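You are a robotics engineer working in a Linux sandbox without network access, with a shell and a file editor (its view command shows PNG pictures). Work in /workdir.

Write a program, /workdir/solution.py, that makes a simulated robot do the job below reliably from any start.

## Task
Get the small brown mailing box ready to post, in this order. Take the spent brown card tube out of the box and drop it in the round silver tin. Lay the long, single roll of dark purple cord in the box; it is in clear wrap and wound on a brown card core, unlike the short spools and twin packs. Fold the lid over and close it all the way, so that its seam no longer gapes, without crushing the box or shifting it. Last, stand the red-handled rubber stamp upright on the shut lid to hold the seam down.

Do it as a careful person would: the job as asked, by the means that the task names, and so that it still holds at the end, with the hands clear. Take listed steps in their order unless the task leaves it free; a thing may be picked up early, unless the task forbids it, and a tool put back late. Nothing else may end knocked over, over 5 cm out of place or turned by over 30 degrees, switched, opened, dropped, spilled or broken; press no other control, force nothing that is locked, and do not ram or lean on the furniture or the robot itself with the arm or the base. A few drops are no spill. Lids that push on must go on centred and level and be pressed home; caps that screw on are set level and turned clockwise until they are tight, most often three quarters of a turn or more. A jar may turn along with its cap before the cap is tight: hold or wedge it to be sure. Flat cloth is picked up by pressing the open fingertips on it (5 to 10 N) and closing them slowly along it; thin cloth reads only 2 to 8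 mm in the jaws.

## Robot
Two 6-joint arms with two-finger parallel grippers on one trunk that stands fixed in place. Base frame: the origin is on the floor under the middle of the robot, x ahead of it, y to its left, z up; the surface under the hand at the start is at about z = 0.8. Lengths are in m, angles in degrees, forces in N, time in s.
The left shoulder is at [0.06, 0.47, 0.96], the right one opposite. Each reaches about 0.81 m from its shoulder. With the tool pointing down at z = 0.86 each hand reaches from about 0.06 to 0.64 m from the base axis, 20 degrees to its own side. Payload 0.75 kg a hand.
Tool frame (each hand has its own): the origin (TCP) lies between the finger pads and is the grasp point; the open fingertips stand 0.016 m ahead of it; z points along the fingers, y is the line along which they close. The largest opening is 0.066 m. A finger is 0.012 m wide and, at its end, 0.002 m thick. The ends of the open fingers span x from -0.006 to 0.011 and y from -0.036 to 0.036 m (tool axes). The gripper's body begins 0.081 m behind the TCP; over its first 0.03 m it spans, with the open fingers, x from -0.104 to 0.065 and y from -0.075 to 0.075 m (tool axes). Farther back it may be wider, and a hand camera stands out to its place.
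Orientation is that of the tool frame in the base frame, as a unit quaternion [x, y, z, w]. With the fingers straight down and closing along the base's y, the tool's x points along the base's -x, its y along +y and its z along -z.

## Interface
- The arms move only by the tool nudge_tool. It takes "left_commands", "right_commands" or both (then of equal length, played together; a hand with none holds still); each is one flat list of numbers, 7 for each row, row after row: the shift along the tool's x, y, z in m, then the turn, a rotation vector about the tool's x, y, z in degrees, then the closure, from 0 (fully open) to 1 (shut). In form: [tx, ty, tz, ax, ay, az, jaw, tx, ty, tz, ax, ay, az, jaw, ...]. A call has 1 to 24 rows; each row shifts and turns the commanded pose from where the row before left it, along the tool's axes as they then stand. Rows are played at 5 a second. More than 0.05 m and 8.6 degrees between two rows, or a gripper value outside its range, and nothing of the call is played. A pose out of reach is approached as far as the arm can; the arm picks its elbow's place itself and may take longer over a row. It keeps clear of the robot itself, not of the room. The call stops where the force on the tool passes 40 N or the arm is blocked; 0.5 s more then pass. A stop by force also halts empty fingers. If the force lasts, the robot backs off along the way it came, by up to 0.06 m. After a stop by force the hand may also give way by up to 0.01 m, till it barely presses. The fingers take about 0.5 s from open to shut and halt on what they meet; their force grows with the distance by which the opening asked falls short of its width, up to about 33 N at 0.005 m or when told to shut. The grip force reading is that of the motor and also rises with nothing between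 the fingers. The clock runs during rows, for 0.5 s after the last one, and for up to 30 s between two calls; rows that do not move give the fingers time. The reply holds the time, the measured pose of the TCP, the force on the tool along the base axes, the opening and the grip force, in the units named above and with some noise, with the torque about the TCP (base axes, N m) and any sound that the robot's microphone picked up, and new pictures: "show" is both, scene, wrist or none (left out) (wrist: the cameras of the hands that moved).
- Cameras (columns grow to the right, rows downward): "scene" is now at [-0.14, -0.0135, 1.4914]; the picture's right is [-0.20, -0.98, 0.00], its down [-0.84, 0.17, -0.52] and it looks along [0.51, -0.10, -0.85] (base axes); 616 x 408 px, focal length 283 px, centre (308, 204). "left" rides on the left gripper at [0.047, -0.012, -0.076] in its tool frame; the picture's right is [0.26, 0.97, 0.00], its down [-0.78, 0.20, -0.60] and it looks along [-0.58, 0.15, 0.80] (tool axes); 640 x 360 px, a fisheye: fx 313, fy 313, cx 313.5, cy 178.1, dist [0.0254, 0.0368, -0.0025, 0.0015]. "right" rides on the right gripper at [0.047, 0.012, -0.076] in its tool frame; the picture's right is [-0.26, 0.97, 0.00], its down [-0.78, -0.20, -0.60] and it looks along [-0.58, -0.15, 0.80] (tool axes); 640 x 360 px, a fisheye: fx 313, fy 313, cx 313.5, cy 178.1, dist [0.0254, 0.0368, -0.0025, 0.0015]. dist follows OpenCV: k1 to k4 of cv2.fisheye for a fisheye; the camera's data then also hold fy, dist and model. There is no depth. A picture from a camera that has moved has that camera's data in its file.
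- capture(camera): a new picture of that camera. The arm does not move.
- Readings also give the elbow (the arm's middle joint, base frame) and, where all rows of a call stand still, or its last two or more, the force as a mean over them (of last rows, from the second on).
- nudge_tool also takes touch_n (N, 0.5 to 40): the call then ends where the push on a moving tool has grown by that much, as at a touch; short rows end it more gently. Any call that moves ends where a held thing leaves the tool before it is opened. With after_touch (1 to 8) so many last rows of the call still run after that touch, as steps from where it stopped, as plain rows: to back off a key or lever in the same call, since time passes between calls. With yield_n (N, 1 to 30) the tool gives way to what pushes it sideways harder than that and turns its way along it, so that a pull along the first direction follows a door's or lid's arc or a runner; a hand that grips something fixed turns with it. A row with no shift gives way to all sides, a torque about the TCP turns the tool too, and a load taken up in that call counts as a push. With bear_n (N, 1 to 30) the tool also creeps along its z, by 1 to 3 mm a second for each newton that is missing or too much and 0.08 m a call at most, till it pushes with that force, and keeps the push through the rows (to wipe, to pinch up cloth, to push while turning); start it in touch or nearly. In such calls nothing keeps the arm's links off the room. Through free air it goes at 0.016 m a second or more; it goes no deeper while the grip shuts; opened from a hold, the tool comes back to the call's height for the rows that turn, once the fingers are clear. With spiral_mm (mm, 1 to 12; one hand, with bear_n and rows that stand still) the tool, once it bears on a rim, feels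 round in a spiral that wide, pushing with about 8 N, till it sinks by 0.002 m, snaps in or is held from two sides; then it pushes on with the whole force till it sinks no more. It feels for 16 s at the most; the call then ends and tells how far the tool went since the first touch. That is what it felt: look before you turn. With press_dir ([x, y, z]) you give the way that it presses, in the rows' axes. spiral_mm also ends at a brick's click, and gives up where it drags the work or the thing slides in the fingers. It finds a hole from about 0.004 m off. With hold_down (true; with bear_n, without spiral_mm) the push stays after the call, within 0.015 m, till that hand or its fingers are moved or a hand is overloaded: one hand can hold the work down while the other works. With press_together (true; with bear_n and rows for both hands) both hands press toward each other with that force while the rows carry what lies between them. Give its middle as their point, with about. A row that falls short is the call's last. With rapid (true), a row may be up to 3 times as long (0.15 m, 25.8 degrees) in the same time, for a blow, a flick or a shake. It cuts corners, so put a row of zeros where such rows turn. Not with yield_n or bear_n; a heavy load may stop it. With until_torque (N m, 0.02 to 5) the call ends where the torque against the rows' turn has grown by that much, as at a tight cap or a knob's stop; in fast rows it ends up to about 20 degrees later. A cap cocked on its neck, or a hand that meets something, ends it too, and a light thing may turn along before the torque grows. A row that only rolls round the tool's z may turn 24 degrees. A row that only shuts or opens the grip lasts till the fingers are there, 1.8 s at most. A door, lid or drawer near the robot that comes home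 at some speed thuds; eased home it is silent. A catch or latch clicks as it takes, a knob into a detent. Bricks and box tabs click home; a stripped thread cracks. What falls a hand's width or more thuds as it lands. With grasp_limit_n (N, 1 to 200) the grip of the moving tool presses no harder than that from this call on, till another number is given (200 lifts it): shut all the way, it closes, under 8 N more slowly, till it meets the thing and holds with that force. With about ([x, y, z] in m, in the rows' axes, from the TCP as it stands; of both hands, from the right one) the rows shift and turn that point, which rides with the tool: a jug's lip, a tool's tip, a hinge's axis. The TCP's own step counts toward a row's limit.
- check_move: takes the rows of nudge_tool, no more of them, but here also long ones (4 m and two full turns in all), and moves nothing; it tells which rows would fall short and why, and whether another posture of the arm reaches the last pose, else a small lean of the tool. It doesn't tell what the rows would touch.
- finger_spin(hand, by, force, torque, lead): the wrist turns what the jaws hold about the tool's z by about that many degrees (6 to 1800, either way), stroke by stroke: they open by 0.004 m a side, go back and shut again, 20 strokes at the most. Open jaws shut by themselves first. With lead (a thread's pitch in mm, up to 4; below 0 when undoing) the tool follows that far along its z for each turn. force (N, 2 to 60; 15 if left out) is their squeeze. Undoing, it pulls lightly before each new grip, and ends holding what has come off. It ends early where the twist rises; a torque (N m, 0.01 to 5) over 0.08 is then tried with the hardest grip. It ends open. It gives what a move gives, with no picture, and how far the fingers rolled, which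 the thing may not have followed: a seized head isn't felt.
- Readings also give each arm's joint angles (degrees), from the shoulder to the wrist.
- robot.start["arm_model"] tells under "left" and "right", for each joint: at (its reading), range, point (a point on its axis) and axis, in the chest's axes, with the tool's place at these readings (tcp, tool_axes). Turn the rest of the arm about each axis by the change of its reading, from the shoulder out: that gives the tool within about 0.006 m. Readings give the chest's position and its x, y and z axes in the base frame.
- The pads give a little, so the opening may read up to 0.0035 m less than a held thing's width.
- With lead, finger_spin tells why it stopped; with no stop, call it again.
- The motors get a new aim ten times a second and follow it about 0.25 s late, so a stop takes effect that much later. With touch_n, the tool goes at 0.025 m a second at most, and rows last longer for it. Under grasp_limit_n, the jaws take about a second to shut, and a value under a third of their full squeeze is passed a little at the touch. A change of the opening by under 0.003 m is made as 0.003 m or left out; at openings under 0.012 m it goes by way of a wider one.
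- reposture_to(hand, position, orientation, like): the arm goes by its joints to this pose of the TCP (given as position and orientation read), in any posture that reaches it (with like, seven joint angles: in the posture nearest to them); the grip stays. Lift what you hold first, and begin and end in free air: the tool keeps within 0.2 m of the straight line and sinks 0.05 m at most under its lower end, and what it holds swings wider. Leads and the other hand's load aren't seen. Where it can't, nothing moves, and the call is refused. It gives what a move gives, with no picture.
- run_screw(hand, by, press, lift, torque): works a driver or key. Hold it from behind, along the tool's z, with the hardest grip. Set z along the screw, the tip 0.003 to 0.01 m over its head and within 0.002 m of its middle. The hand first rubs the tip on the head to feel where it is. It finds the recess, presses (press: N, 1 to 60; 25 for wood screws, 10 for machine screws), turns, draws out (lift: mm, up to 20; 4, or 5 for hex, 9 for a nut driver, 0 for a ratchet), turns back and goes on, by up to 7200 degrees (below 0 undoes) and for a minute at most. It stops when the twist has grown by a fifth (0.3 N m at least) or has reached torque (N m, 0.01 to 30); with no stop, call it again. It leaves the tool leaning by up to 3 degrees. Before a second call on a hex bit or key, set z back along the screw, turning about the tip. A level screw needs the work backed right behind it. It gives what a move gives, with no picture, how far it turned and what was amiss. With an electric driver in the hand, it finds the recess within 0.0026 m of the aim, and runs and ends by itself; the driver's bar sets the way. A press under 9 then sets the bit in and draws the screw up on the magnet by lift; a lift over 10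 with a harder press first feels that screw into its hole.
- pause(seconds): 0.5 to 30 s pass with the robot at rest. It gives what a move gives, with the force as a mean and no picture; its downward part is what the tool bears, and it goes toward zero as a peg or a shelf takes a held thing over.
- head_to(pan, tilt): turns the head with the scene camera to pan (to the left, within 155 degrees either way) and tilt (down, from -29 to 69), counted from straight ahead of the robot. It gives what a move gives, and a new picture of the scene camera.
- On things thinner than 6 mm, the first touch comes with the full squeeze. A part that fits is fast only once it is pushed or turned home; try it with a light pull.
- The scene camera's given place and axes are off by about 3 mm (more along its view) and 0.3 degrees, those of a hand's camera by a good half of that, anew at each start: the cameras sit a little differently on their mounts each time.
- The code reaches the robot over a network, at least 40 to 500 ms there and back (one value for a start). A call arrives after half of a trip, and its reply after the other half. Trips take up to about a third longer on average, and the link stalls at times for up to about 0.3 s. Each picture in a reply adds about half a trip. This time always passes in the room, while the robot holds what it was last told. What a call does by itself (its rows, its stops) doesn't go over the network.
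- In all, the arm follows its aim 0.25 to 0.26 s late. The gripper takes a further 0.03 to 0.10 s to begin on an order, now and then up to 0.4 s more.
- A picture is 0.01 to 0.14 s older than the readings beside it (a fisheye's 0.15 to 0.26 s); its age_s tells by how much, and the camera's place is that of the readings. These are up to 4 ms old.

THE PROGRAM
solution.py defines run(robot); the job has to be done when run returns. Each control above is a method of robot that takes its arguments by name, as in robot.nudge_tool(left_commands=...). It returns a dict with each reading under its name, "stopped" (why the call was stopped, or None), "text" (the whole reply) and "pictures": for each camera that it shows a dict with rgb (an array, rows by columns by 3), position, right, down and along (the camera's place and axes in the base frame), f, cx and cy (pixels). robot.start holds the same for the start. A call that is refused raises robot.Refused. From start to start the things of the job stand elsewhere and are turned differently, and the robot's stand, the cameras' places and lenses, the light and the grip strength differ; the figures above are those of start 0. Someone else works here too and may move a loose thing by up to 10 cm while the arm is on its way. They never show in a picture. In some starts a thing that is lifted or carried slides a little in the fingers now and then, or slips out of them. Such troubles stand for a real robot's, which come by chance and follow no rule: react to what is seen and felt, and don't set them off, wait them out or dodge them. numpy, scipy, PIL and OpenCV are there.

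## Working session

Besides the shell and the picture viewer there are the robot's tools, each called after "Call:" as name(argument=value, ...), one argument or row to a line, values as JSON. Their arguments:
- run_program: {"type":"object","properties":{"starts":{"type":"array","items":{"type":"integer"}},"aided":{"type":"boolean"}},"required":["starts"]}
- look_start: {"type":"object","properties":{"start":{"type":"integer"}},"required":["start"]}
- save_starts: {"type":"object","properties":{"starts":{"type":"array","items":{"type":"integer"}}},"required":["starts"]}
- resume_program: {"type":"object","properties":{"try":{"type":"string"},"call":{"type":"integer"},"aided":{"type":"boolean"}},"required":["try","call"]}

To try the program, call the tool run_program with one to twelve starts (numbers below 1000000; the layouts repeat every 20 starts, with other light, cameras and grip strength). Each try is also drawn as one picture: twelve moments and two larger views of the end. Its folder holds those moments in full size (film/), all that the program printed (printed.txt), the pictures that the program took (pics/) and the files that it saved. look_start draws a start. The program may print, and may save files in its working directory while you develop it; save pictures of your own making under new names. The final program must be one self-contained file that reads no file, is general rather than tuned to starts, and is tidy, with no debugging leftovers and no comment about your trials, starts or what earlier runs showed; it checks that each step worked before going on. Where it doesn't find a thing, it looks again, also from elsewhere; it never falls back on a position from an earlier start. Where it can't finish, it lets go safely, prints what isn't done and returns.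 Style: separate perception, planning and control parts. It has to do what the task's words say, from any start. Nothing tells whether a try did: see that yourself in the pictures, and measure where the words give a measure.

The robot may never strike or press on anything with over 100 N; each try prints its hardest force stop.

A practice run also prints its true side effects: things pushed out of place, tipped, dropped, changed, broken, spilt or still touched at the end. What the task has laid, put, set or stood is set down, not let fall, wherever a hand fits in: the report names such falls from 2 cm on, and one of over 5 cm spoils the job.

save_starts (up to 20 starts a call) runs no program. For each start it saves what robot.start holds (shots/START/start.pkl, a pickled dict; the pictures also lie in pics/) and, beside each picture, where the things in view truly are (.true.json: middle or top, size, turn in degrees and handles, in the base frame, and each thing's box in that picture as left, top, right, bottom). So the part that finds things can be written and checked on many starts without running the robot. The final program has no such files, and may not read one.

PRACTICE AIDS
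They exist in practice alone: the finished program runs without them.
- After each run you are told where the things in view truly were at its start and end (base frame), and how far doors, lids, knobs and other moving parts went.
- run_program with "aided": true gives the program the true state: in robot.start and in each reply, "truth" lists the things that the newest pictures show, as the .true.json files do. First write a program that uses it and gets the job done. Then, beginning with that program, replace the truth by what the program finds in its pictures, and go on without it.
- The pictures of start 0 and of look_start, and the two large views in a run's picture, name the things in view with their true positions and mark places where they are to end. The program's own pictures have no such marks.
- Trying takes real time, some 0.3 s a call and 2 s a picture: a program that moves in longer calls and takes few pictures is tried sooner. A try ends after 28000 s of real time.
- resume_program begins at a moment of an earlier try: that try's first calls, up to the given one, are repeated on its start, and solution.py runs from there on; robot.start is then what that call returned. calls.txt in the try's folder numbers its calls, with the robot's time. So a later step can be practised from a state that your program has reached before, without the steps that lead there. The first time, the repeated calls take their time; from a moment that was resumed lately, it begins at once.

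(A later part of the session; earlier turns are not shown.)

```bash
cd /workdir; cat > dev/mont.py <<'E'
import sys,cv2,numpy as np
def mont(files,cols,scale=1,crop=None,label=True):
    ims=[]
    for f in files:
        im=cv2.imread(f)
        if crop: im=im[crop[1]:crop[3],crop[0]:crop[2]]
        im=cv2.resize(im,None,fx=scale,fy=scale,interpolation=cv2.INTER_CUBIC if scale>1 else cv2.INTER_AREA)
        if label: cv2.putText(im,'/'.join(f.split('/')[-3:]).replace('pics/',''),(3,14),0,0.45,(0,255,255),1)
        ims.append(im)
    h=max(i.shape[0] for i in ims); w=max(i.shape[1] for i in ims)
    ims=[cv2.copyMakeBorder(i,0,h-i.shape[0],0,w-i.shape[1],0) for i in ims]
    while len(ims)%cols: ims.append(np.zeros_like(ims[0]))
    return np.vstack([np.hstack(ims[i:i+cols]) for i in range(0,len(ims),cols)])
if __name__=='__main__':
    import argparse
    a=argparse.ArgumentParser(); a.add_argument('out'); a.add_argument('files',nargs='+'); a.add_argument('-c',type=int,default=2); a.add_argument('-s',type=float,default=1); a.add_argument('--crop',type=int,nargs=4)
    a=a.parse_args()
    cv2.imwrite(a.out,mont(a.files,a.c,a.s,a.crop))
E
python3 dev/mont.py dev/m.png shots/{0,1,2,3,4,5}/pics/000_scene.png -c 3 -s 1; python3 dev/mont.py dev/m2.png shots/{0,1,2}/pics/000_{left,right}.png -c 2 -s 1.4
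```

```text
(no output)
```

View /workdir/dev/m.png

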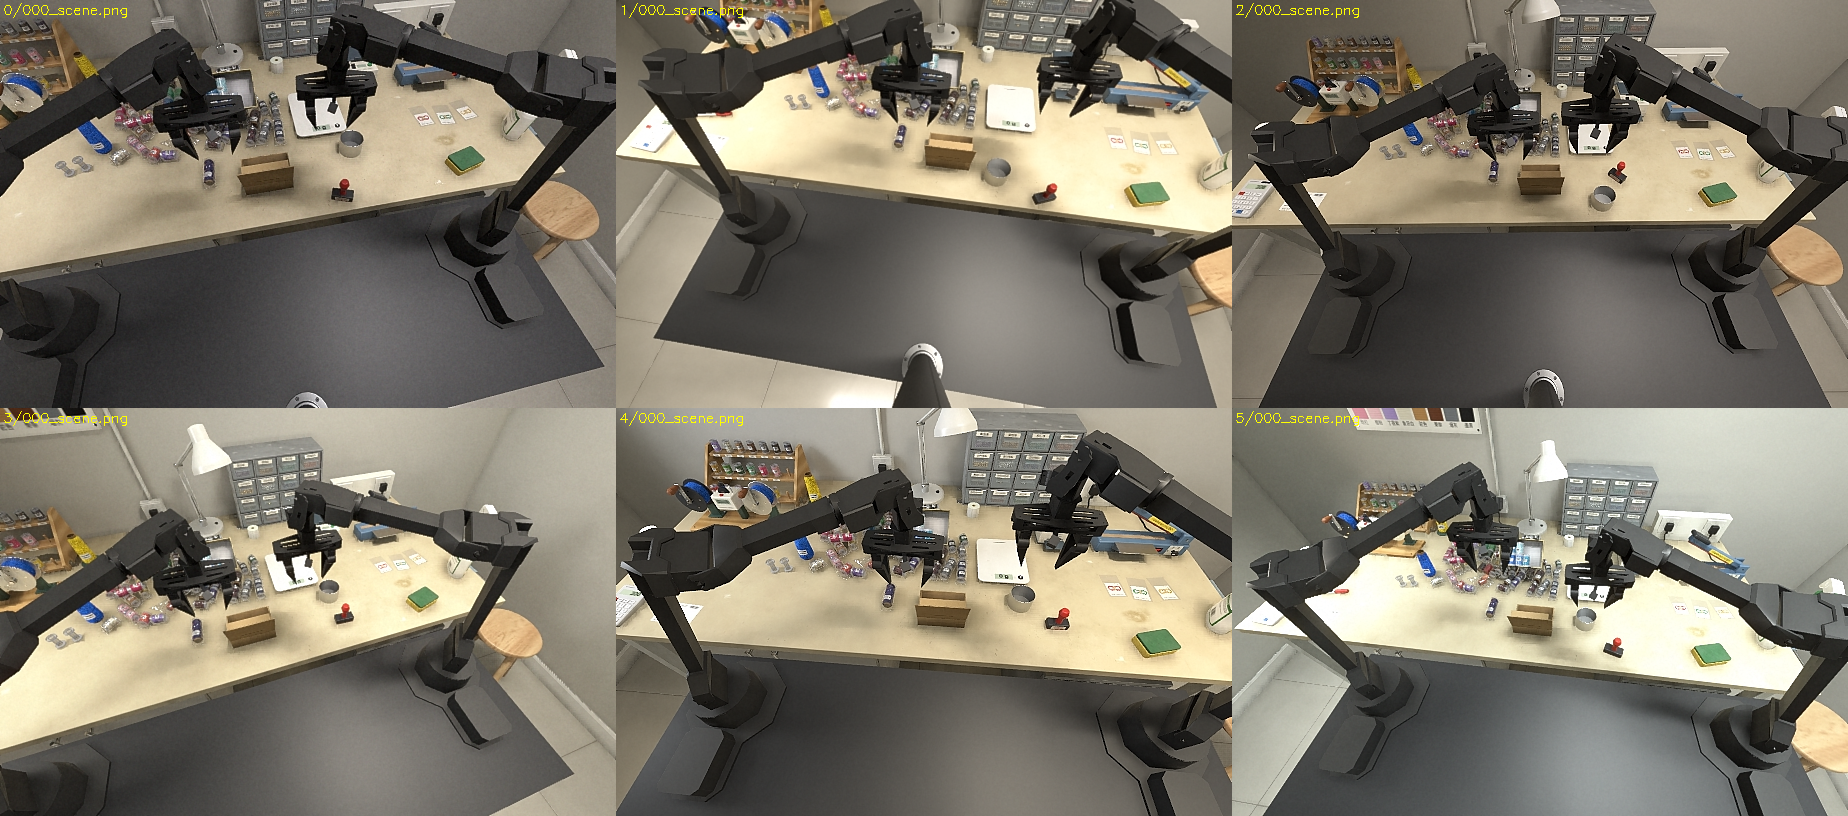

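View /workdir/dev/m2.png

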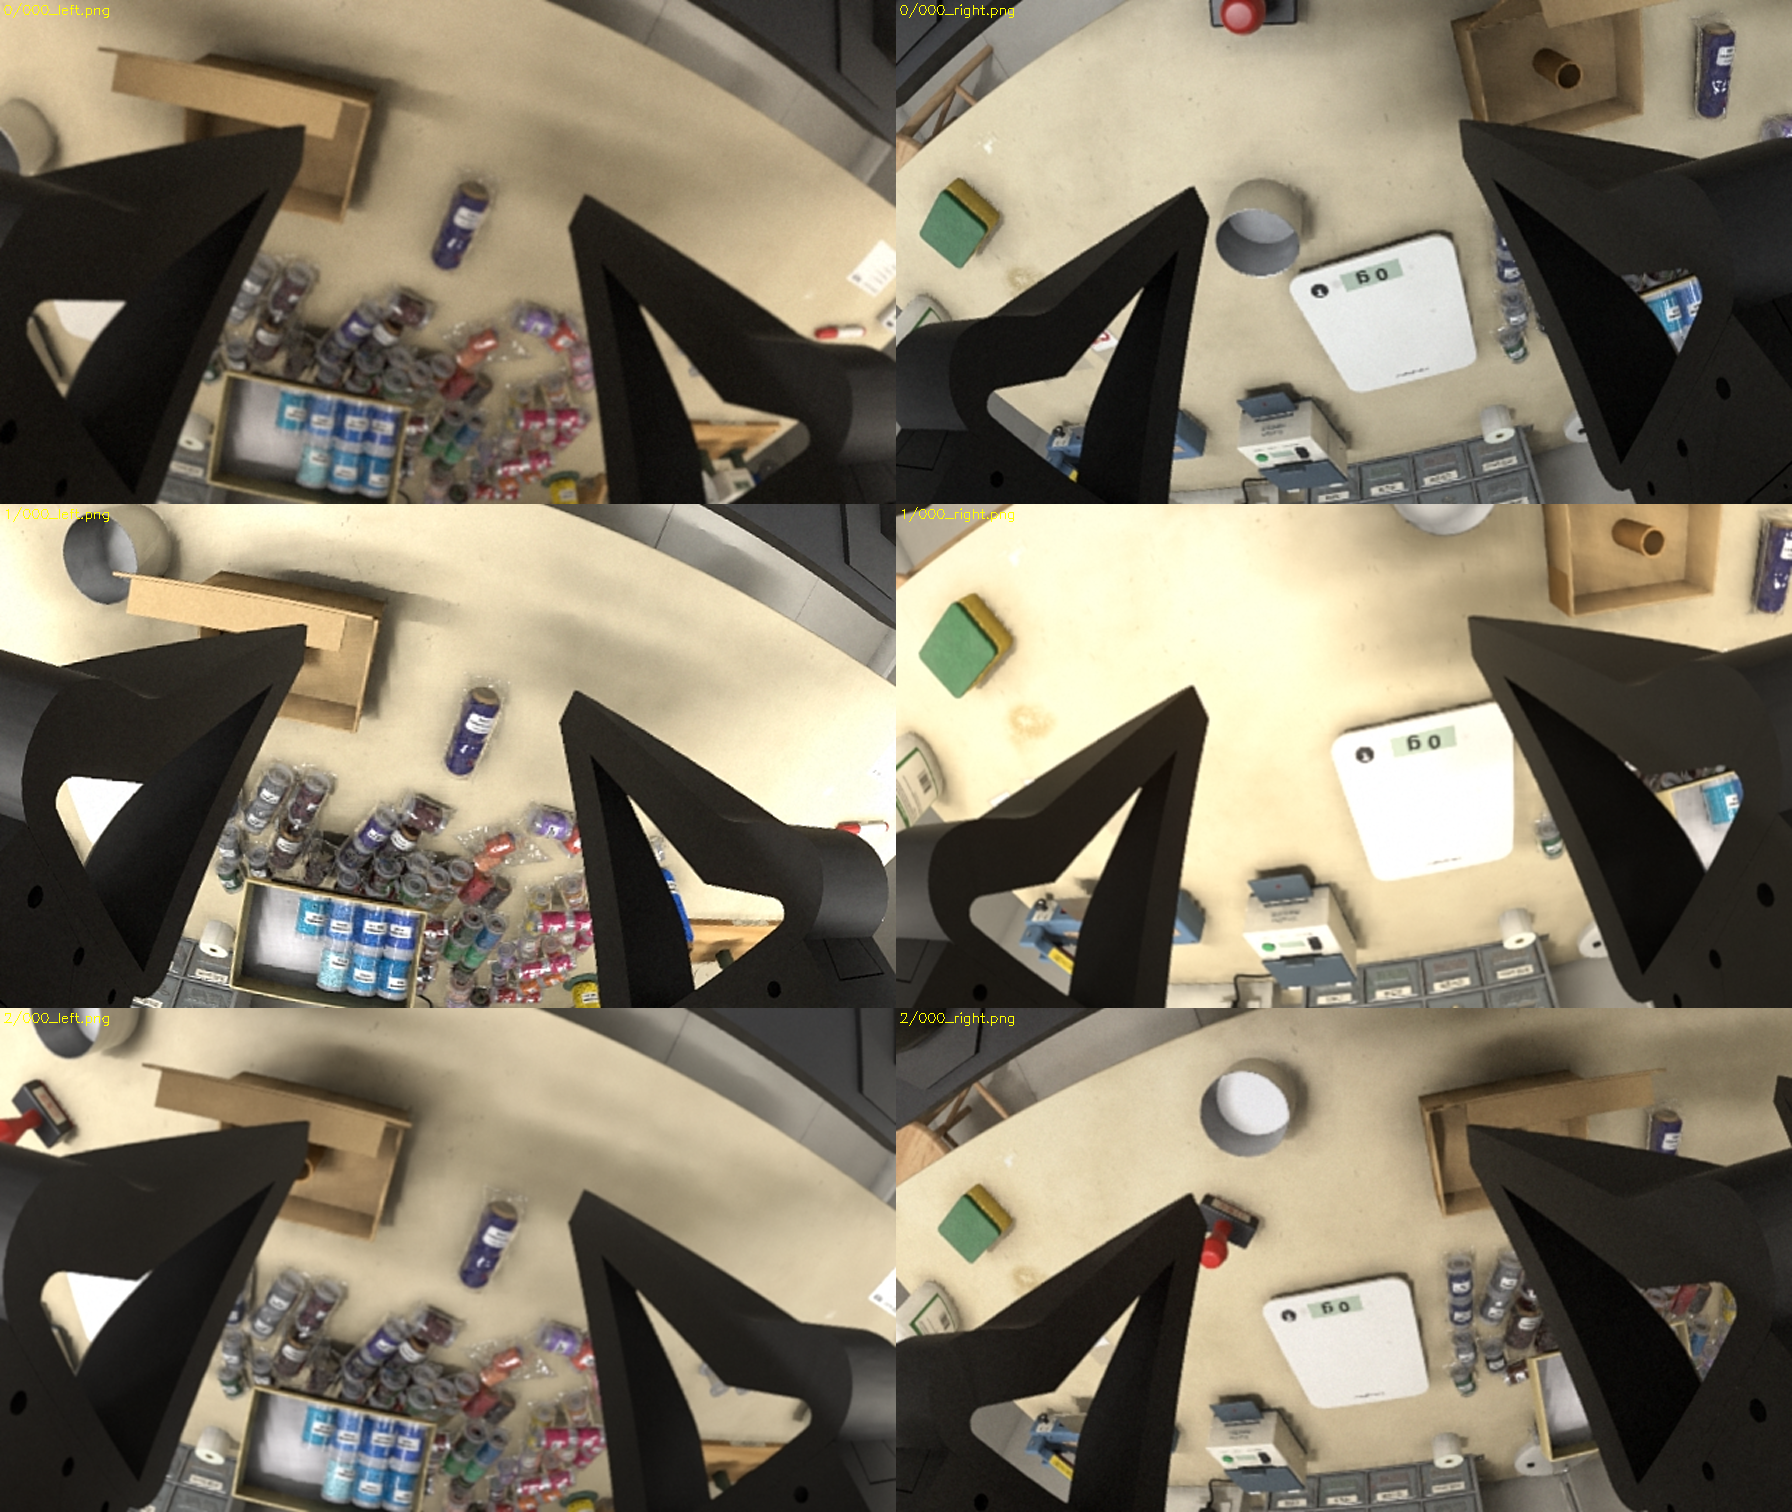

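```bash
cd /workdir; cat > dev/base.py <<'E'
import pickle
import numpy as np
from scipy.spatial.transform import Rotation as Rot

DOWN = np.array([[-1., 0, 0], [0, 1, 0], [0, 0, -1]])
def ori(yaw=0, pitch=0, roll=0):
    """yaw about z; pitch>0: fingers point back toward the robot (at yaw 0); roll about base x at yaw 0"""
    return Rot.from_euler('ZYX', [yaw, pitch, roll], degrees=True).as_matrix() @ DOWN

class Dev:
    def __init__(self, robot):
        self.r = robot; self.s = robot.start; self.log = []; self.jaw = {'left': 0., 'right': 0.}
        self.rec(robot.start, 'start')
    def rec(self, s, tag):
        self.s = s
        d = {k: v for k, v in s.items() if k != 'pictures'}
        d['pictures'] = {c: dict(p) for c, p in s.get('pictures', {}).items()}
        d['tag'] = tag
        self.log.append(d)
        return s
    def save(self):
        pickle.dump(self.log, open('log.pkl', 'wb'))
    def pose(self, h):
        return np.array(self.s[h + '_position']), Rot.from_quat(self.s[h + '_orientation']).as_matrix()
    def rows(self, h, p, R, step=0.03, turn=7., hold=0):
        p0, R0 = self.pose(h)
        rv = Rot.from_matrix(R0.T @ R).as_rotvec()
        n = int(max(1, np.ceil(np.linalg.norm(p - p0) / step), np.ceil(np.degrees(np.linalg.norm(rv)) / turn)))
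        out = []
        for i in range(n):
            Ri = R0 @ Rot.from_rotvec(rv * i / n).as_matrix()
            out.append([*(Ri.T @ (p - p0) / n), *np.degrees(rv / n), self.jaw[h]])
        out += [[0] * 6 + [self.jaw[h]]] * hold
        return out
    def go(self, h, p, R=None, show='none', step=0.03, turn=7., hold=0, tag='', **kw):
        p = np.array(p, float)
        if R is None: R = self.pose(h)[1]
        rows = self.rows(h, p, R, step, turn, hold)
        for i in range(0, len(rows), 24):
            last = i + 24 >= len(rows)
            s = self.r.nudge_tool(**{h + '_commands': [float(x) for r in rows[i:i + 24] for x in r]}, show=show if last else 'none', **kw)
            self.rec(s, tag)
            if s['stopped']: print('STOP', s['stopped']); break
        q, Q = self.pose(h)
        print(h, tag, 'to', p.round(4), 'err mm', ((q - p) * 1000).round(1), 'deg', np.degrees(Rot.from_matrix(Q @ R.T).as_rotvec()).round(1), 'F', s[h + '_force'], 'J', s[h + '_joint angles'], 'w', s[h + '_width'])
        return s
    def grip(self, h, jaw, show='none', **kw):
        self.jaw[h] = jaw
        s = self.rec(self.r.nudge_tool(**{h + '_commands': [0, 0, 0, 0, 0, 0, jaw]}, show=show, **kw), 'grip')
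        print(h, 'grip', jaw, s[h + '_width'], s[h + '_finger_force'], s['stopped'])
        return s
    def cap(self, c, tag=''):
        s = self.r.capture(camera=c)
        old = self.s
        self.rec(s, tag or 'cap')
        if 'left_position' not in s: self.s = old
        return s
E
cat > dev/exp1.py <<'E'
def run(robot):
    d = Dev(robot)
    print([m for m in dir(robot) if not m.startswith('_')])
    d.go('left', [0.25, 0.40, 1.08], ori())
    print(d.s['text'])
    d.go('right', [0.25, -0.40, 1.08], ori())
    s = robot.head_to(pan=0, tilt=52); d.rec(s, 'head')
    print(s['text'])
    s = d.cap('scene'); print(s['text'], list(s))
    for p, o in [([0.36, -0.05, 1.06], ori(0, 15)), ([0.42, 0.0, 1.02], ori(0, 30)), ([0.42, 0.0, 0.97], ori(0, 20)), ([0.41, 0.0, 0.92], ori(0, 20)),
                 ([0.42, -0.05, 1.0], ori(45, 10)), ([0.39, -0.10, 0.98], ori(90, 0)), ([0.39, -0.12, 0.92], ori(90, -15)), ([0.39, -0.10, 1.0], ori(90, 15)),
                 ([0.35, -0.25, 1.0], ori(45, 0)), ([0.35, -0.25, 1.0], ori(0, 20)), ([0.42, -0.27, 0.95], ori(0, 0)), ([0.27, -0.2, 0.95], ori(0, 0)), ([0.25, -0.4, 1.08], ori())]:
        d.go('right', p, o, hold=2, show='both' if p[2] < 0.93 else 'wrist')
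    for p, o in [([0.38, 0.18, 1.03], ori(0, 15)), ([0.42, 0.18, 0.95], ori(0, 0)), ([0.44, 0.18, 0.88], ori(0, 0)), ([0.42, 0.12, 1.0], ori(-45, 0)), ([0.40, 0.10, 0.98], ori(-90, 0)),
                 ([0.40, 0.12, 0.92], ori(-90, -15)), ([0.41, 0.03, 1.0], ori(-90, 0, 0)), ([0.3, 0.35, 1.05], ori())]:
        d.go('left', p, o, hold=2, show='wrist')
    d.save()
E
cat dev/base.py dev/exp1.py > solution.py
```

```text
(no output)
```

Call:
run_program(
  starts=[0],
  aided=true,
)

```text
start 0: the program ran to its end; ended at 51 s after 25 calls; force stops 0; side effects: none; picture: runs/003_start0/film.png
truly, at the start (base frame, m): spent card core middle [0.39, 0.0, 0.825], turned -90.0 degrees; scrap tin top [0.449, -0.274, 0.804], turned -103.0 degrees; wrapped purple cone middle [0.444, 0.176, 0.815], turned -90.0 degrees; mailing box top [0.39, 0.0, 0.804], turned 90.0 degrees; mailing box lid middle [0.318, 0.0, 0.901], turned to 110.0 degrees (shut 0.0, open 115.0); rubber stamp middle [0.276, -0.201, 0.839], turned -111.0 degrees; mailing box top top [0.314, 0.0, 0.905], turned 90.0 degrees; kraft mailing box middle [0.39, 0.0, 0.821], turned 90.0 degrees; scrap tin middle [0.449, -0.274, 0.825], turned -103.0 degrees; bench scale tare button middle [0.544, -0.255, 0.819], slid to -0.0 (shut 0.0, open 0.002); whale-fall blue cord spool middle [0.603, 0.089, 0.922], turned -90.0 degrees; prussian blue cord spool middle [0.603, 0.118, 0.922], turned -90.0 degrees; jade blue cord spool middle [0.603, 0.059, 0.922], turned -90.0 degrees; iceland blue cord spool middle [0.603, 0.148, 0.922], turned -90.0 degrees; navy twin pack middle [0.562, -0.06, 0.814], turned -93.0 degrees; kraft sample tray middle [0.62, 0.08, 0.944], turned -90.0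 degrees
truly, at the end (base frame, m): spent card core middle [0.39, 0.0, 0.825], turned -90.0 degrees; wrapped purple cone middle [0.444, 0.176, 0.815], turned -90.0 degrees; mailing box top [0.39, 0.0, 0.804], turned 90.0 degrees; mailing box lid middle [0.318, 0.0, 0.901], turned to 110.0 degrees (shut 0.0, open 115.0); rubber stamp middle [0.276, -0.201, 0.839], turned -111.0 degrees; mailing box top top [0.314, 0.0, 0.905], turned 90.0 degrees; wrapped lilac spool middle [0.527, 0.292, 0.814], turned 174.0 degrees; wrapped coral spool middle [0.538, 0.336, 0.814], turned 72.0 degrees; sponge middle [0.32, -0.6, 0.816]; scrap tin middle [0.449, -0.274, 0.825], turned -103.0 degrees; wrapped ivory spool middle [0.554, 0.444, 0.814], turned 46.0 degrees; blossom twin pack middle [0.585, 0.389, 0.814], turned -52.0 degrees; empty bobbin middle [0.535, 0.545, 0.822], turned 110.0 degrees; clear pack of orange cord middle [0.587, 0.264, 0.815], turned -90.0 degrees; iceland blue cord spool middle [0.603, 0.148, 0.922], turned -90.0 degrees; blue cord cone middle [0.605, 0.5, 0.862], turned -90.0 degrees
truly, parts that move: mailing box lid turns from 0 (shut) to 115 (open) degrees: 110 at the start, 110 to 110 on the way, 110 at the end; bench scale tare button slides from 0 (shut) to 2 (open) mm: -0 at the start, -0 to -0 on the way, -0 at the end; spray bottle trigger turns from 0 (shut) to 20 (open) degrees: -0 at the start, -0 to -0 on the way, -0 at the end
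 55.4] w 0.066
right  to [ 0.42 -0.05  1.  ] err mm [-58.4  -8.2  34.5] deg [ -1.7   4.8 -41.9] F [-9.3, -7.8, -2.8] J [49.5, 50.9, 0.0, 14.6, 13.4, 123.9, 52.8] w 0.066
right  to [ 0.39 -0.1   0.98] err mm [  1.9   0.  -13.3] deg [-1.1  0.9  0.1] F [17.5, 19.9, 4.3] J [48.2, 30.3, 0.0, 64.0, -0.1, 87.1, -41.9] w 0.066
right  to [ 0.39 -0.12  0.92] err mm [-0.2  1.   2.6] deg [-0.  -0.2  0.3] F [14.8, 14.0, 0.0] J [42.3, 21.1, 0.0, 89.0, 12.6, 60.3, -53.4] w 0.066
right  to [ 0.39 -0.1   1.  ] err mm [ 0.9 -4.9 12.6] deg [ 1.7 -0.9 -0.3] F [-17.5, -24.4, -10.7] J [51.4, 37.4, 0.0, 44.0, -9.4, 108.4, -40.5] w 0.066
right  to [ 0.35 -0.25  1.  ] err mm [-0.6  3.1 -6.3] deg [-0.9  0.6  0.4] F [12.4, 10.9, 3.6] J [37.8, 3.2, 0.0, 98.9, -0.3, 79.0, -7.6] w 0.066
right  to [ 0.35 -0.25  1.  ] err mm [-2.  -1.9  7.2] deg [ 0.7 -1.  -0. ] F [-15.6, -8.6, -7.4] J [31.4, 11.3, 0.0, 87.6, 10.5, 97.1, 31.2] w 0.066
right  to [ 0.42 -0.27  0.95] err mm [1.4 1.8 5.4] deg [ 0.6 -0.1 -0.2] F [1.9, 3.2, 7.5] J [29.0, 12.8, 0.0, 93.5, 0.5, 73.4, 29.0] w 0.066
right  to [ 0.27 -0.2   0.95] err mm [  1.4  -2.2 -10.7] deg [-1.5  1.  -0.3] F [10.9, 12.5, 0.8] J [51.8, 2.3, 0.0, 110.9, -0.1, 68.5, 52.2] w 0.066
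right  to [ 0.25 -0.4   1.08] err mm [-2.9 -1.7 -4.4] deg [0.9 0.1 0.3] F [0.9, 2.2, -9.3] J [19.2, -30.3, 0.0, 115.3, 0.9, 94.9, 18.9] w 0.066
left  to [0.38 0.18 1.03] err mm [0.  2.  1.3] deg [ 0.2 -0.1  0.1] F [-14.2, 11.2, -8.0] J [37.9, 22.7, 0.0, 65.3, 9.2, 103.8, 39.2] w 0.066
left  to [0.42 0.18 0.95] err mm [ 1.7 -2.5  1.2] deg [-0.2  0.   0. ] F [6.4, -5.3, 5.7] J [38.9, 22.8, 0.0, 79.2, 0.2, 77.9, 38.8] w 0.066
left  to [0.44 0.18 0.88] err mm [-0.4 -2.3  4.6] deg [-0.6 -0.5  0. ] F [3.0, -3.8, 6.3] J [37.5, 29.0, 0.0, 82.4, 0.2, 68.0, 37.4] w 0.066
left  to [0.42 0.12 1.  ] err mm [-0.1  2.7 -5.4] deg [0.7 0.6 0.1] F [-17.4, 17.6, -8.3] J [44.1, 30.4, 0.0, 58.5, -0.2, 92.0, -0.9] w 0.066
left  to [0.4  0.1  0.98] err mm [ 1.3 -1.5  0.9] deg [-0.1 -0.2  0.2] F [6.1, -5.3, 5.3] J [47.5, 30.6, 0.0, 60.9, -0.2, 88.4, -42.3] w 0.066
left  to [0.4  0.12 0.92] err mm [ -2.1  -0.8 -15. ] deg [ 1.2  0.9 -0.5] F [14.2, -13.1, -0.7] J [41.6, 24.2, 0.0, 87.2, 12.5, 60.6, -54.2] w 0.066
left  to [0.41 0.03 1.  ] err mm [-1.8  6.3 10.5] deg [-1.7 -0.7 -0.1] F [-13.0, 15.5, -6.7] J [51.0, 50.1, 0.0, 19.7, 0.5, 108.4, -38.9] w 0.066
left  to [0.3  0.35 1.05] err mm [ 2.2 -3.3 -1. ] deg [-0.1  0.2 -0.1] F [10.9, -7.0, 3.8] J [26.9, -16.3, 0.0, 109.4, 0.2, 87.1, 26.7] w 0.066
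```

```bash
cd /workdir; head -c 4500 runs/003_start0/printed.txt; ls runs/003_start0 runs/003_start0/pics | head -80; head -5 runs/003_start0/calls.txt
```

```text
['Refused', 'start']
left  to [0.25 0.4  1.08] err mm [ 2.5 -1.  -0.6] deg [-0.6  0.1 -0.1] F [9.3, -4.1, 5.8] J [19.7, -29.1, 0.0, 113.7, 0.6, 95.3, 19.6] w 0.066
clock: 2.8
left_position: [0.2525, 0.399, 1.0794]
left_orientation: [0.001, 1.0, -0.005, -0.001]
left_force: [9.3, -4.1, 5.8]
left_torque: [-0.03, -0.37, 0.01]
left_width: 0.066
left_finger_force: 0.0
left_joint angles: [19.7, -29.1, 0.0, 113.7, 0.6, 95.3, 19.6]
left_elbow: [-0.0279, 0.5021, 1.251]
right_position: [0.3124, -0.1669, 1.0646]
right_orientation: [0.0, 1.0, -0.004, -0.004]
right_force: [-1.1, -0.6, 0.3]
right_torque: [0.0, -0.03, 0.02]
right_width: 0.066
right_finger_force: 0.1
right_joint angles: [50.2, 7.3, 0.0, 79.9, 0.1, 93.5, 50.1]
right_elbow: [0.1218, -0.3951, 1.25]
left joints allow a turn about the tool's z of: [190.0, -150.0]
chest position: [0.0001, 0.0003, 0.9599]
chest axes: [[1.0, 0.0, 0.0], [0.0, 1.0, 0.0], [0.0, 0.0, 1.0]]
head pan, tilt: [-11.4, 58.4]
right  to [ 0.25 -0.4   1.08] err mm [3.1 1.8 0.8] deg [0.2 0.1 0. ] F [9.7, 4.7, 6.3] J [20.1, -28.8, 0.0, 113.3, 0.3, 95.6, 20.1] w 0.066
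clock: 6.4
left_position: [0.2517, 0.4003, 1.0786]
left_orientation: [-0.001, 1.0, -0.005, -0.003]
left_force: [8.2, -3.4, 3.6]
left_torque: [-0.04, -0.32, 0.05]
left_width: 0.066
left_finger_force: 0.0
left_joint angles: [19.3, -29.2, 0.0, 113.9, 0.7, 95.4, 19.4]
left_elbow: [-0.029, 0.5008, 1.2511]
right_position: [0.2514, -0.3999, 1.0802]
right_orientation: [0.001, 1.0, 0.002, -0.001]
right_force: [9.4, 5.6, 7.6]
right_torque: [-0.07, 0.12, -0.04]
right_width: 0.066
right_finger_force: 0.1
right_joint angles: [19.8, -29.3, 0.0, 113.7, 0.3, 95.6, 19.9]
right_elbow: [-0.029, -0.5021, 1.2509]
chest position: [0.0001, 0.0003, 0.9599]
chest axes: [[1.0, 0.0, 0.0], [0.0, 1.0, 0.0], [0.0, 0.0, 1.0]]
head pan, tilt: [0.1, 51.9]
taken ['stopped', 'text', 'taken', 'truth', 'pictures']
right  to [ 0.36 -0.05  1.06] err mm [ -5.6 -18.5  -0.5] deg [-0.7 -0.9  0.2] F [-2.0, -4.6, -0.4] J [49.6, 47.9, 0.0, 15.1, 12.7, 126.1, 56.2] w 0.066
right  to [0.42 0.   1.02] err mm [-65.4 -65.5  37.4] deg [ -0.1 -15.7   0.1] F [3.8, 4.1, 3.9] J [49.7, 48.1, 0.0, 15.3, 13.2, 125.4, 56.3] w 0.066
right  to [0.42 0.   0.97] err mm [-65.1 -64.3  86.6] deg [ 0.2 -5.7  0.2] F [-8.9, -9.3, -4.5] J [49.7, 48.1, 0.0, 15.2, 13.4, 125.1, 56.3] w 0.066
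right  to [0.41 0.   0.92] err mm [-51.3 -58.7 120.2] deg [ 0.4 -5.3  0.3] F [5.3, 7.1, 7.0] J [49.6, 48.1, 0.0, 18.9, 13.4, 121.8, 55.4] w 0.066
right  to [ 0.42 -0.05  1.  ] err mm [-58.4  -8.2  34.5] deg [ -1.7   4.8 -41.9] F [-9.3, -7.8, -2.8] J [49.5, 50.9, 0.0, 14.6, 13.4, 123.9, 52.8] w 0.066
right  to [ 0.39 -0.1   0.98] err mm [  1.9   0.  -13.3] deg [-1.1  0.9  0.1] F [17.5, 19.9, 4.3] J [48.2, 30.3, 0.0, 64.0, -0.1, 87.1, -41.9] w 0.066
right  to [ 0.39 -0.12  0.92] err mm [-0.2  1.   2.6] deg [-0.  -0.2  0.3] F [14.8, 14.0, 0.0] J [42.3, 21.1, 0.0, 89.0, 12.6, 60.3, -53.4] w 0.066
right  to [ 0.39 -0.1   1.  ] err mm [ 0.9 -4.9 12.6] deg [ 1.7 -0.9 -0.3] F [-17.5, -24.4, -10.7] J [51.4, 37.4, 0.0, 44.0, -9.4, 108.4, -40.5] w 0.066
right  to [ 0.35 -0.25  1.  ] err mm [-0.6  3.1 -6.3] deg [-0.9  0.6  0.4] F [12.4, 10.9, 3.6] J [37.8, 3.2, 0.0, 98.9, -0.3, 79.0, -7.6] w 0.066
right  to [ 0.35 -0.25  1.  ] err mm [-2.  -1.9  7.2] deg [ 0.7 -1.  -0. ] F [-15.6, -8.6, -7.4] J [31.4, 11.3, 0.0, 87.6, 10.5, 97.1, 31.2] w 0.066
right  to [ 0.42 -0.27  0.95] err mm [1.4 1.8 5.4] deg [ 0.6 -0.1 -0.2] F [1.9, 3.2, 7.5] J [29.0, 12.8, 0.0, 93.5, 0.5, 73.4, 29.0] w 0.066
right  to [ 0.27 -0.2   0.95] err mm [  1.4  -2.2 -10.7] deg [-1.5  1.  -0.3] F [10.9, 12.5, 0.8] J [51.8, 2.3, 0.0, 110.9, -0.1, 68.5, 52.2] w 0.066
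right  to [ 0.25 -0.4   1.08] err mm [-2.9 -1.7 -4.4] deg [0.9 0.1 0.3] F [0.9, 2.2, -9.3] J [19.2, -30.3, 0.0, 115.3, 0.9, 94.9, 18.9] w 0.066
left  to [0.38 0.18 1.03] err mm [0.  2.  1.3] deg [ 0.2 -0.1  0.1] F [-14.2, 11.2, -8.0] J [37.9, 22.7, 0.0, 65.3, 9.2, 103.8, 39.2] w 0.066
left  to [0.42 0.18 0.95] err mm [ 1.7 -2.5  1.2] deg [-0.2  0.   0. ] F [6.4, -5.3, 5.7] J [38.9, 22.8, 0.0, 79.2, 0.2, 77.9, 38.8] w 0.066
left  to [0.44 0.18 0.88] err mm [-0.4 -2.3  4.6] deg [-0.6 -0.5  0. ] F [3.0, -3.8, 6.3] J [37.5, 29.0, 0.0, 82.4, 0.2, 68.0, 37.4] w 0.066
left  to [0.42 0.12 1.  ] err mm [-0.1  2.7 -5.4] deg [0.7 0.6 0.1] F [-17.4, 17.6, -8.3] J [44.1, 30.4, 0.0, 58.5, -0.2, 92.0, -0.9] w 0.066
left  to [0.4  0.1  0.98] err mm [ 1.3 -1.5  0.9] deg [-0.1 -0.2  0.2] F [6.1, -5.3, 5.3] J [47.5, 30.6, 0.0, 60.9, -runs/003_start0:
calls.txt
film
film.png
log.pkl
pics
printed.txt
solution.py

runs/003_start0/pics:
000_left.json
000_left.png
000_right.json
000_right.png
000_scene.json
000_scene.png
004_scene.json
004_scene.png
005_scene.json
005_scene.png
006_right.json
006_right.png
007_right.json
007_right.png
008_right.json
008_right.png
010_right.json
010_right.png
010_scene.json
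010_scene.png
011_right.json
011_right.png
012_right.json
012_right.png
013_right.json
013_right.png
013_scene.json
013_scene.png
014_right.json
014_right.png
015_right.json
015_right.png
016_right.json
016_right.png
018_right.json
018_right.png
019_right.json
019_right.png
020_right.json
020_right.png
022_left.json
022_left.png
023_left.json
023_left.png
024_left.json
024_left.png
026_left.json
026_left.png
027_left.json
027_left.png
028_left.json
028_left.png
030_left.json
030_left.png
031_left.json
031_left.png
1 2.8 s nudge_tool
2 5.2 s nudge_tool
3 6.4 s head_to
4 6.5 s capture
5 9.9 s nudge_tool
```

```bash
cd /workdir; python3 dev/mont.py dev/m.png runs/003_start0/pics/{006,012,013,014,016,019}_right.png runs/003_start0/pics/{022,024,027,028,030}_left.png  runs/003_start0/pics/005_scene.png -c 3 -s 1
```

```text
(no output)
```

View /workdir/dev/m.png

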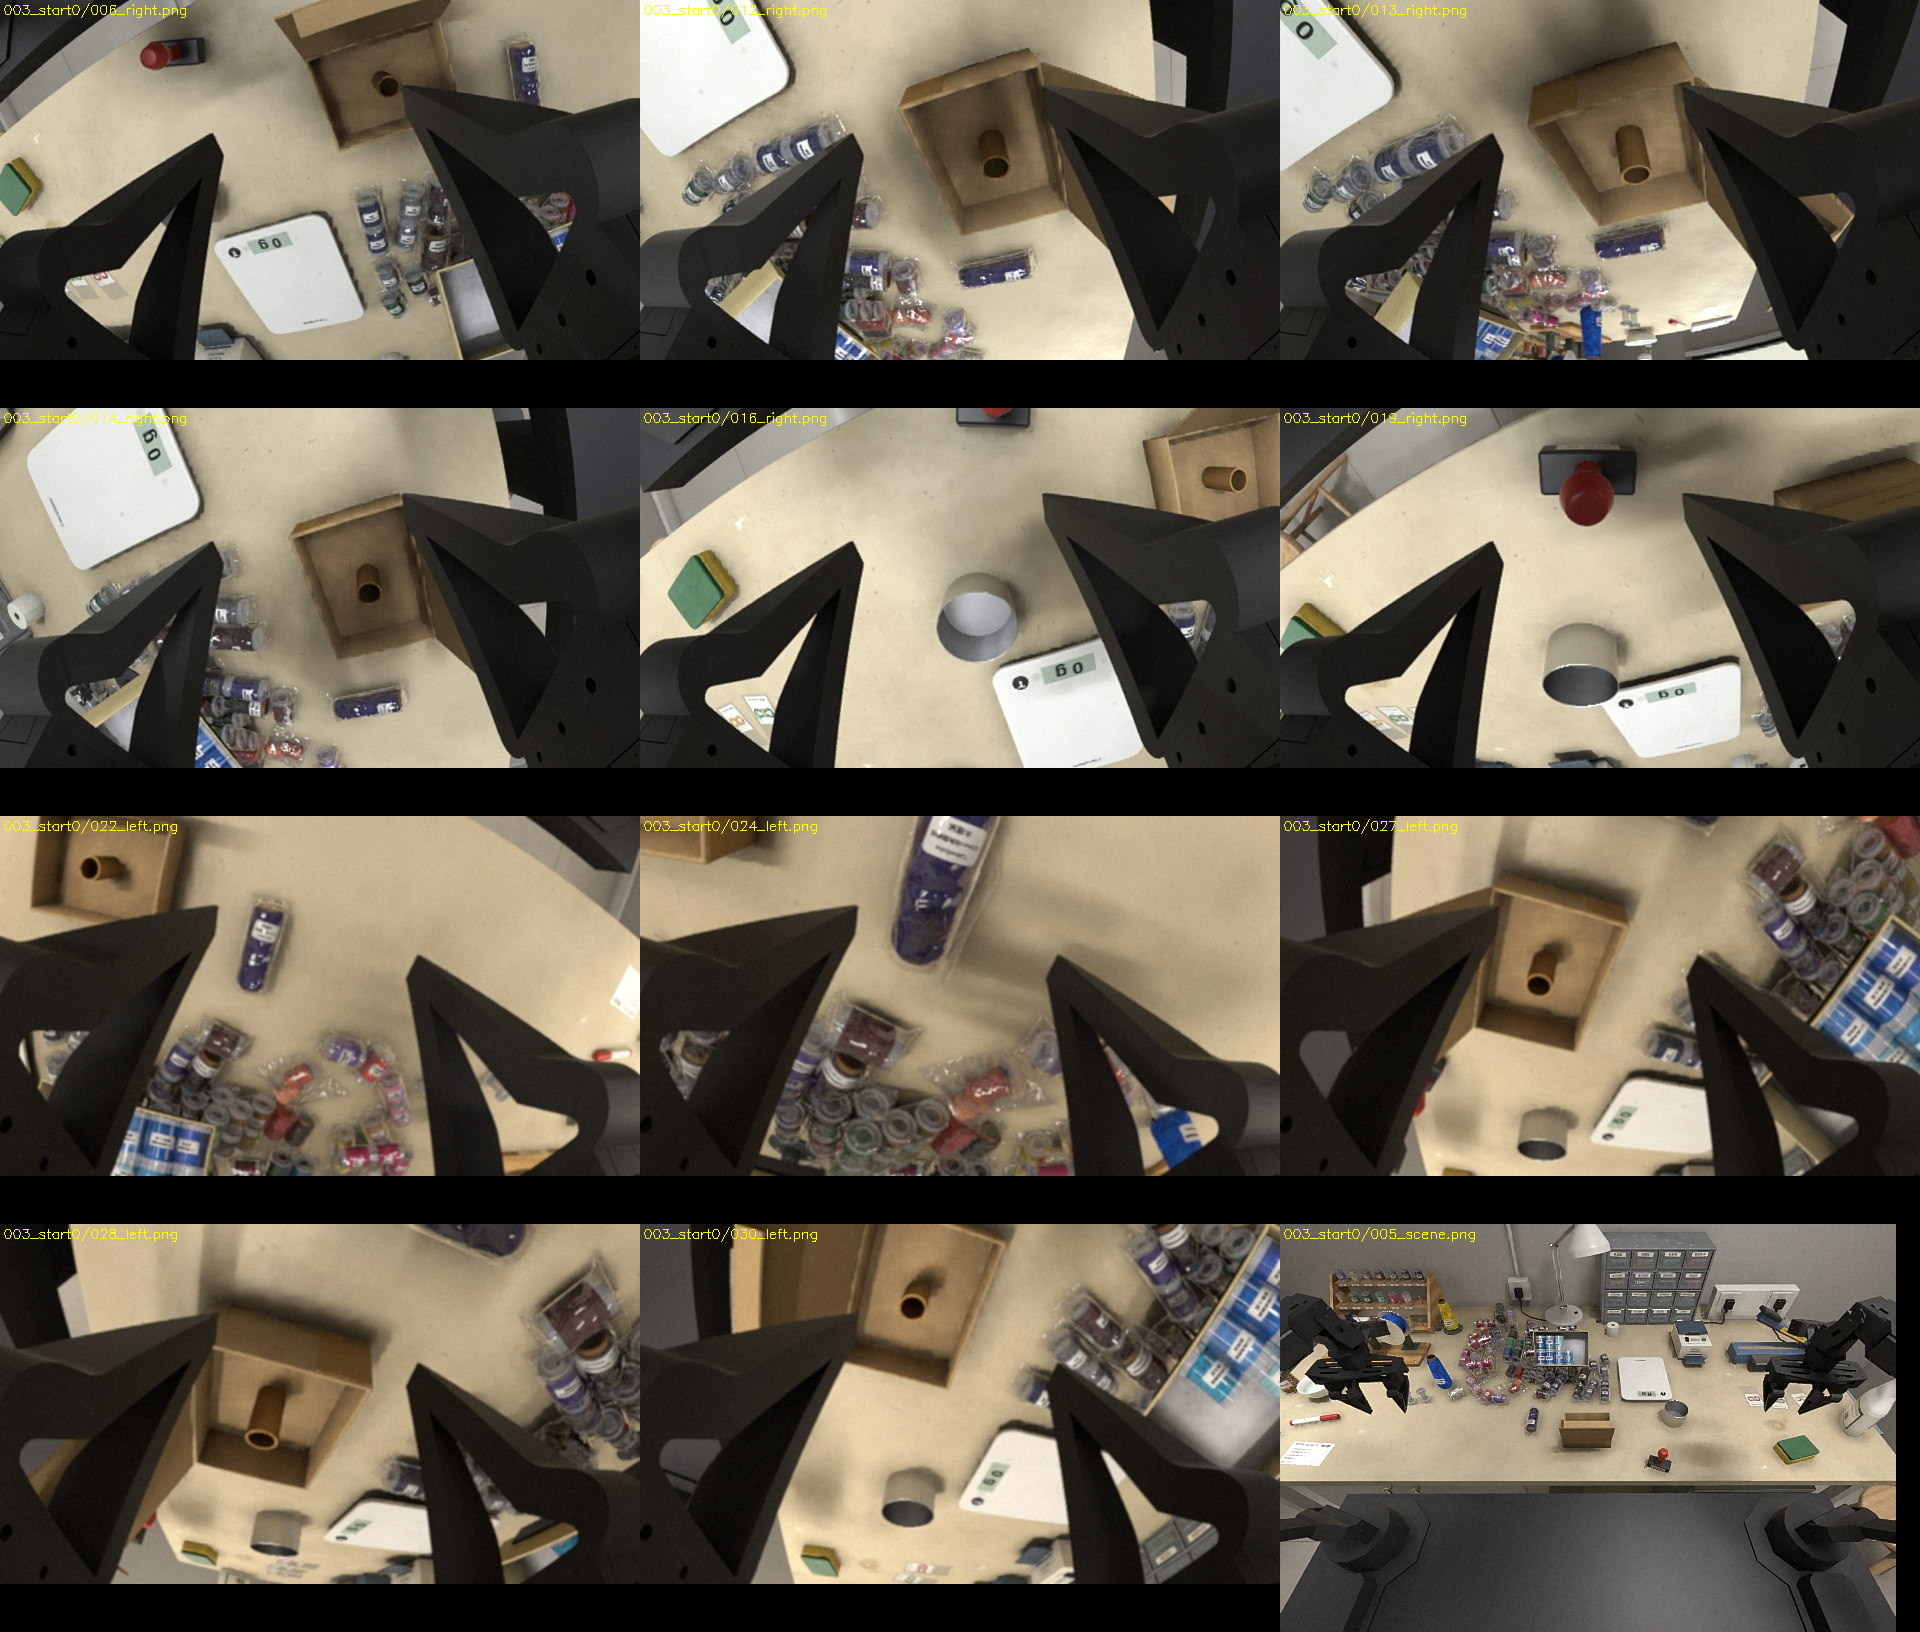

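```bash
cd /workdir; cat > dev/truecam.py <<'E'
import pickle,sys,numpy as np,itertools
from scipy.spatial.transform import Rotation as Rot
from scipy.optimize import least_squares
def camR(p): 
    M=np.array([p['right'],p['down'],p['along']],float).T
    u,_,v=np.linalg.svd(M); return u@v
def proj(p,R,t,X):
    c=(X-t)@R
    if 'dist' in p:
        r=np.hypot(c[:,0],c[:,1]); th=np.arctan2(r,c[:,2]); k=p['dist']
        td=th*(1+k[0]*th**2+k[1]*th**4+k[2]*th**6+k[3]*th**8)
        return np.c_[p['cx']+p['f']*td*c[:,0]/r,p['cy']+p['f']*td*c[:,1]/r]
    return np.c_[p['cx']+p['f']*c[:,0]/c[:,2],p['cy']+p['f']*c[:,1]/c[:,2]]
SG=np.array(list(itertools.product([-.5,.5],repeat=3)))
def corners(t):
    if 'size' not in t or 'centre' not in t: return None
    if t['tilt']<=1: R=Rot.from_euler('z',t['yaw'],degrees=True).as_matrix()
    elif t['name'] in('wrapped purple cone','navy twin pack') and abs(t['tilt']-90)<2: R=Rot.from_euler('ZX',[t['yaw'],t['tilt']],degrees=True).as_matrix()
    else: return None
    return np.array(t['centre'])+(SG*t['size'])@R.T
def fit(p,things,verbose=False):
    R0,t0=camR(p),np.array(p['position'],float)
    L=[(corners(t),np.array(t['box']),t['name']) for t in things if 'box' in t and corners(t) is not None]
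    if len(L)<2: return None
    def res(x):
        R=Rot.from_rotvec(x[:3]).as_matrix()@R0
        o=[]
        for X,b,_ in L:
            u=proj(p,R,t0+x[3:],X); o+=list(np.r_[u.min(0),u.max(0)]-b)
        return np.r_[o,x[3:]/0.03]
    r=least_squares(res,np.zeros(6),loss='soft_l1',f_scale=1,x_scale=[.01]*3+[.003]*3)
    if verbose:
        for i,l in enumerate(L): print('   ',l[2],r.fun[4*i:4*i+4].round(1))
    return r.x,np.sqrt(np.mean(r.fun[:-3]**2)),len(L)
if __name__=='__main__':
    log=pickle.load(open(sys.argv[1],'rb'))
    for i,s in enumerate(log):
        if len(s['pictures'])!=1: continue
        c,p=list(s['pictures'].items())[0]
        tr=s['truth']; tr=tr['things'] if isinstance(tr,dict) else tr
        f=fit(p,tr,verbose=len(sys.argv)>2)
        if f is None: continue
        x,e,n=f
        if c=='scene' or c+'_position' not in s: print(i,c,np.degrees(x[:3]).round(2),(x[3:]*1000).round(1),round(e,2),n); continue
        tcp=np.array(s[c+'_position']); Rt=Rot.from_quat(s[c+'_orientation']).as_matrix()
        dt=x[3:]+Rot.from_rotvec(x[:3]).apply(tcp-p['position'])-(tcp-p['position'])
        print(i,c,tcp.round(2),'rot',np.degrees(x[:3]).round(1),'tool',np.degrees(Rt.T@x[:3]).round(1),'cam',(x[3:]*1000).round(0),'tcp',(dt*1000).round(0),'rms',round(e,2),n,np.round(s[c+'_joint angles']).astype(int))
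E
python3 dev/truecam.py runs/003_start0/log.pkl; python3 - <<'E'
import pickle
l=pickle.load(open('/workdir/runs/003_start0/log.pkl','rb'))
print(type(l[0]['truth']), str(l[6]['truth'])[:300])
E
```

```text
<class 'list'> [{'name': 'spent card core', 'centre': [0.39, 0.0, 0.825], 'size': [0.023, 0.023, 0.042], 'yaw': -90.0, 'tilt': 0, 'foot_top_z': [0.804, 0.846]}, {'name': 'scrap tin', 'top': [0.449, -0.274, 0.804], 'size': [0.049, 0.049], 'yaw': -103.0}, {'name': 'wrapped purple cone', 'centre': [0.444, 0.176, 0.81
```

```bash
cd /workdir; python3 - <<'E'
import pickle
l=pickle.load(open('/workdir/runs/003_start0/log.pkl','rb'))
print([list(s['pictures']) for s in l])
print([t for t in l[6]['truth']][:4])
print(l[6].keys())
E
cat runs/003_start0/pics/006_right.json; ls runs/003_start0/pics | grep true
```

```text
[['scene', 'right', 'left'], [], [], ['scene'], ['scene'], ['right'], ['right'], ['right'], ['scene', 'right'], ['right'], ['right'], ['scene', 'right'], ['right'], ['right'], ['right'], ['right'], ['right'], ['right'], ['left'], ['left'], ['left'], ['left'], ['left'], ['left'], ['left'], ['left']]
[{'name': 'spent card core', 'centre': [0.39, 0.0, 0.825], 'size': [0.023, 0.023, 0.042], 'yaw': -90.0, 'tilt': 0, 'foot_top_z': [0.804, 0.846]}, {'name': 'scrap tin', 'top': [0.449, -0.274, 0.804], 'size': [0.049, 0.049], 'yaw': -103.0}, {'name': 'wrapped purple cone', 'centre': [0.444, 0.176, 0.815], 'size': [0.046, 0.033, 0.108], 'yaw': -90.0, 'tilt': 91, 'foot_top_z': [0.798, 0.833]}, {'name': 'mailing box', 'top': [0.39, 0.0, 0.804], 'size': [0.134, 0.098], 'yaw': 90.0}]
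dict_keys(['stopped', 'text', 'clock', 'left_position', 'left_orientation', 'left_force', 'left_torque', 'left_width', 'left_finger_force', 'left_joint angles', 'left_elbow', 'right_position', 'right_orientation', 'right_force', 'right_torque', 'right_width', 'right_finger_force', 'right_joint angles', 'right_elbow', 'right hand out of reach, approached as far as the arm can', "right joints allow a turn about the tool's z of", 'chest position', 'chest axes', 'head pan, tilt', 'truth', 'pictures', 'tag'])
{"position": [0.3274, -0.055, 1.1437], "right": [0.2449, 0.9667, -0.0749], "down": [0.898, -0.197, 0.3934], "along": [0.3655, -0.1636, -0.9163], "f": 313.0, "cx": 313.5, "cy": 178.1, "fy": 313.0, "dist": [0.0254, 0.0368, -0.0025, 0.0015], "model": "fisheye", "age_s": 0.236}
```

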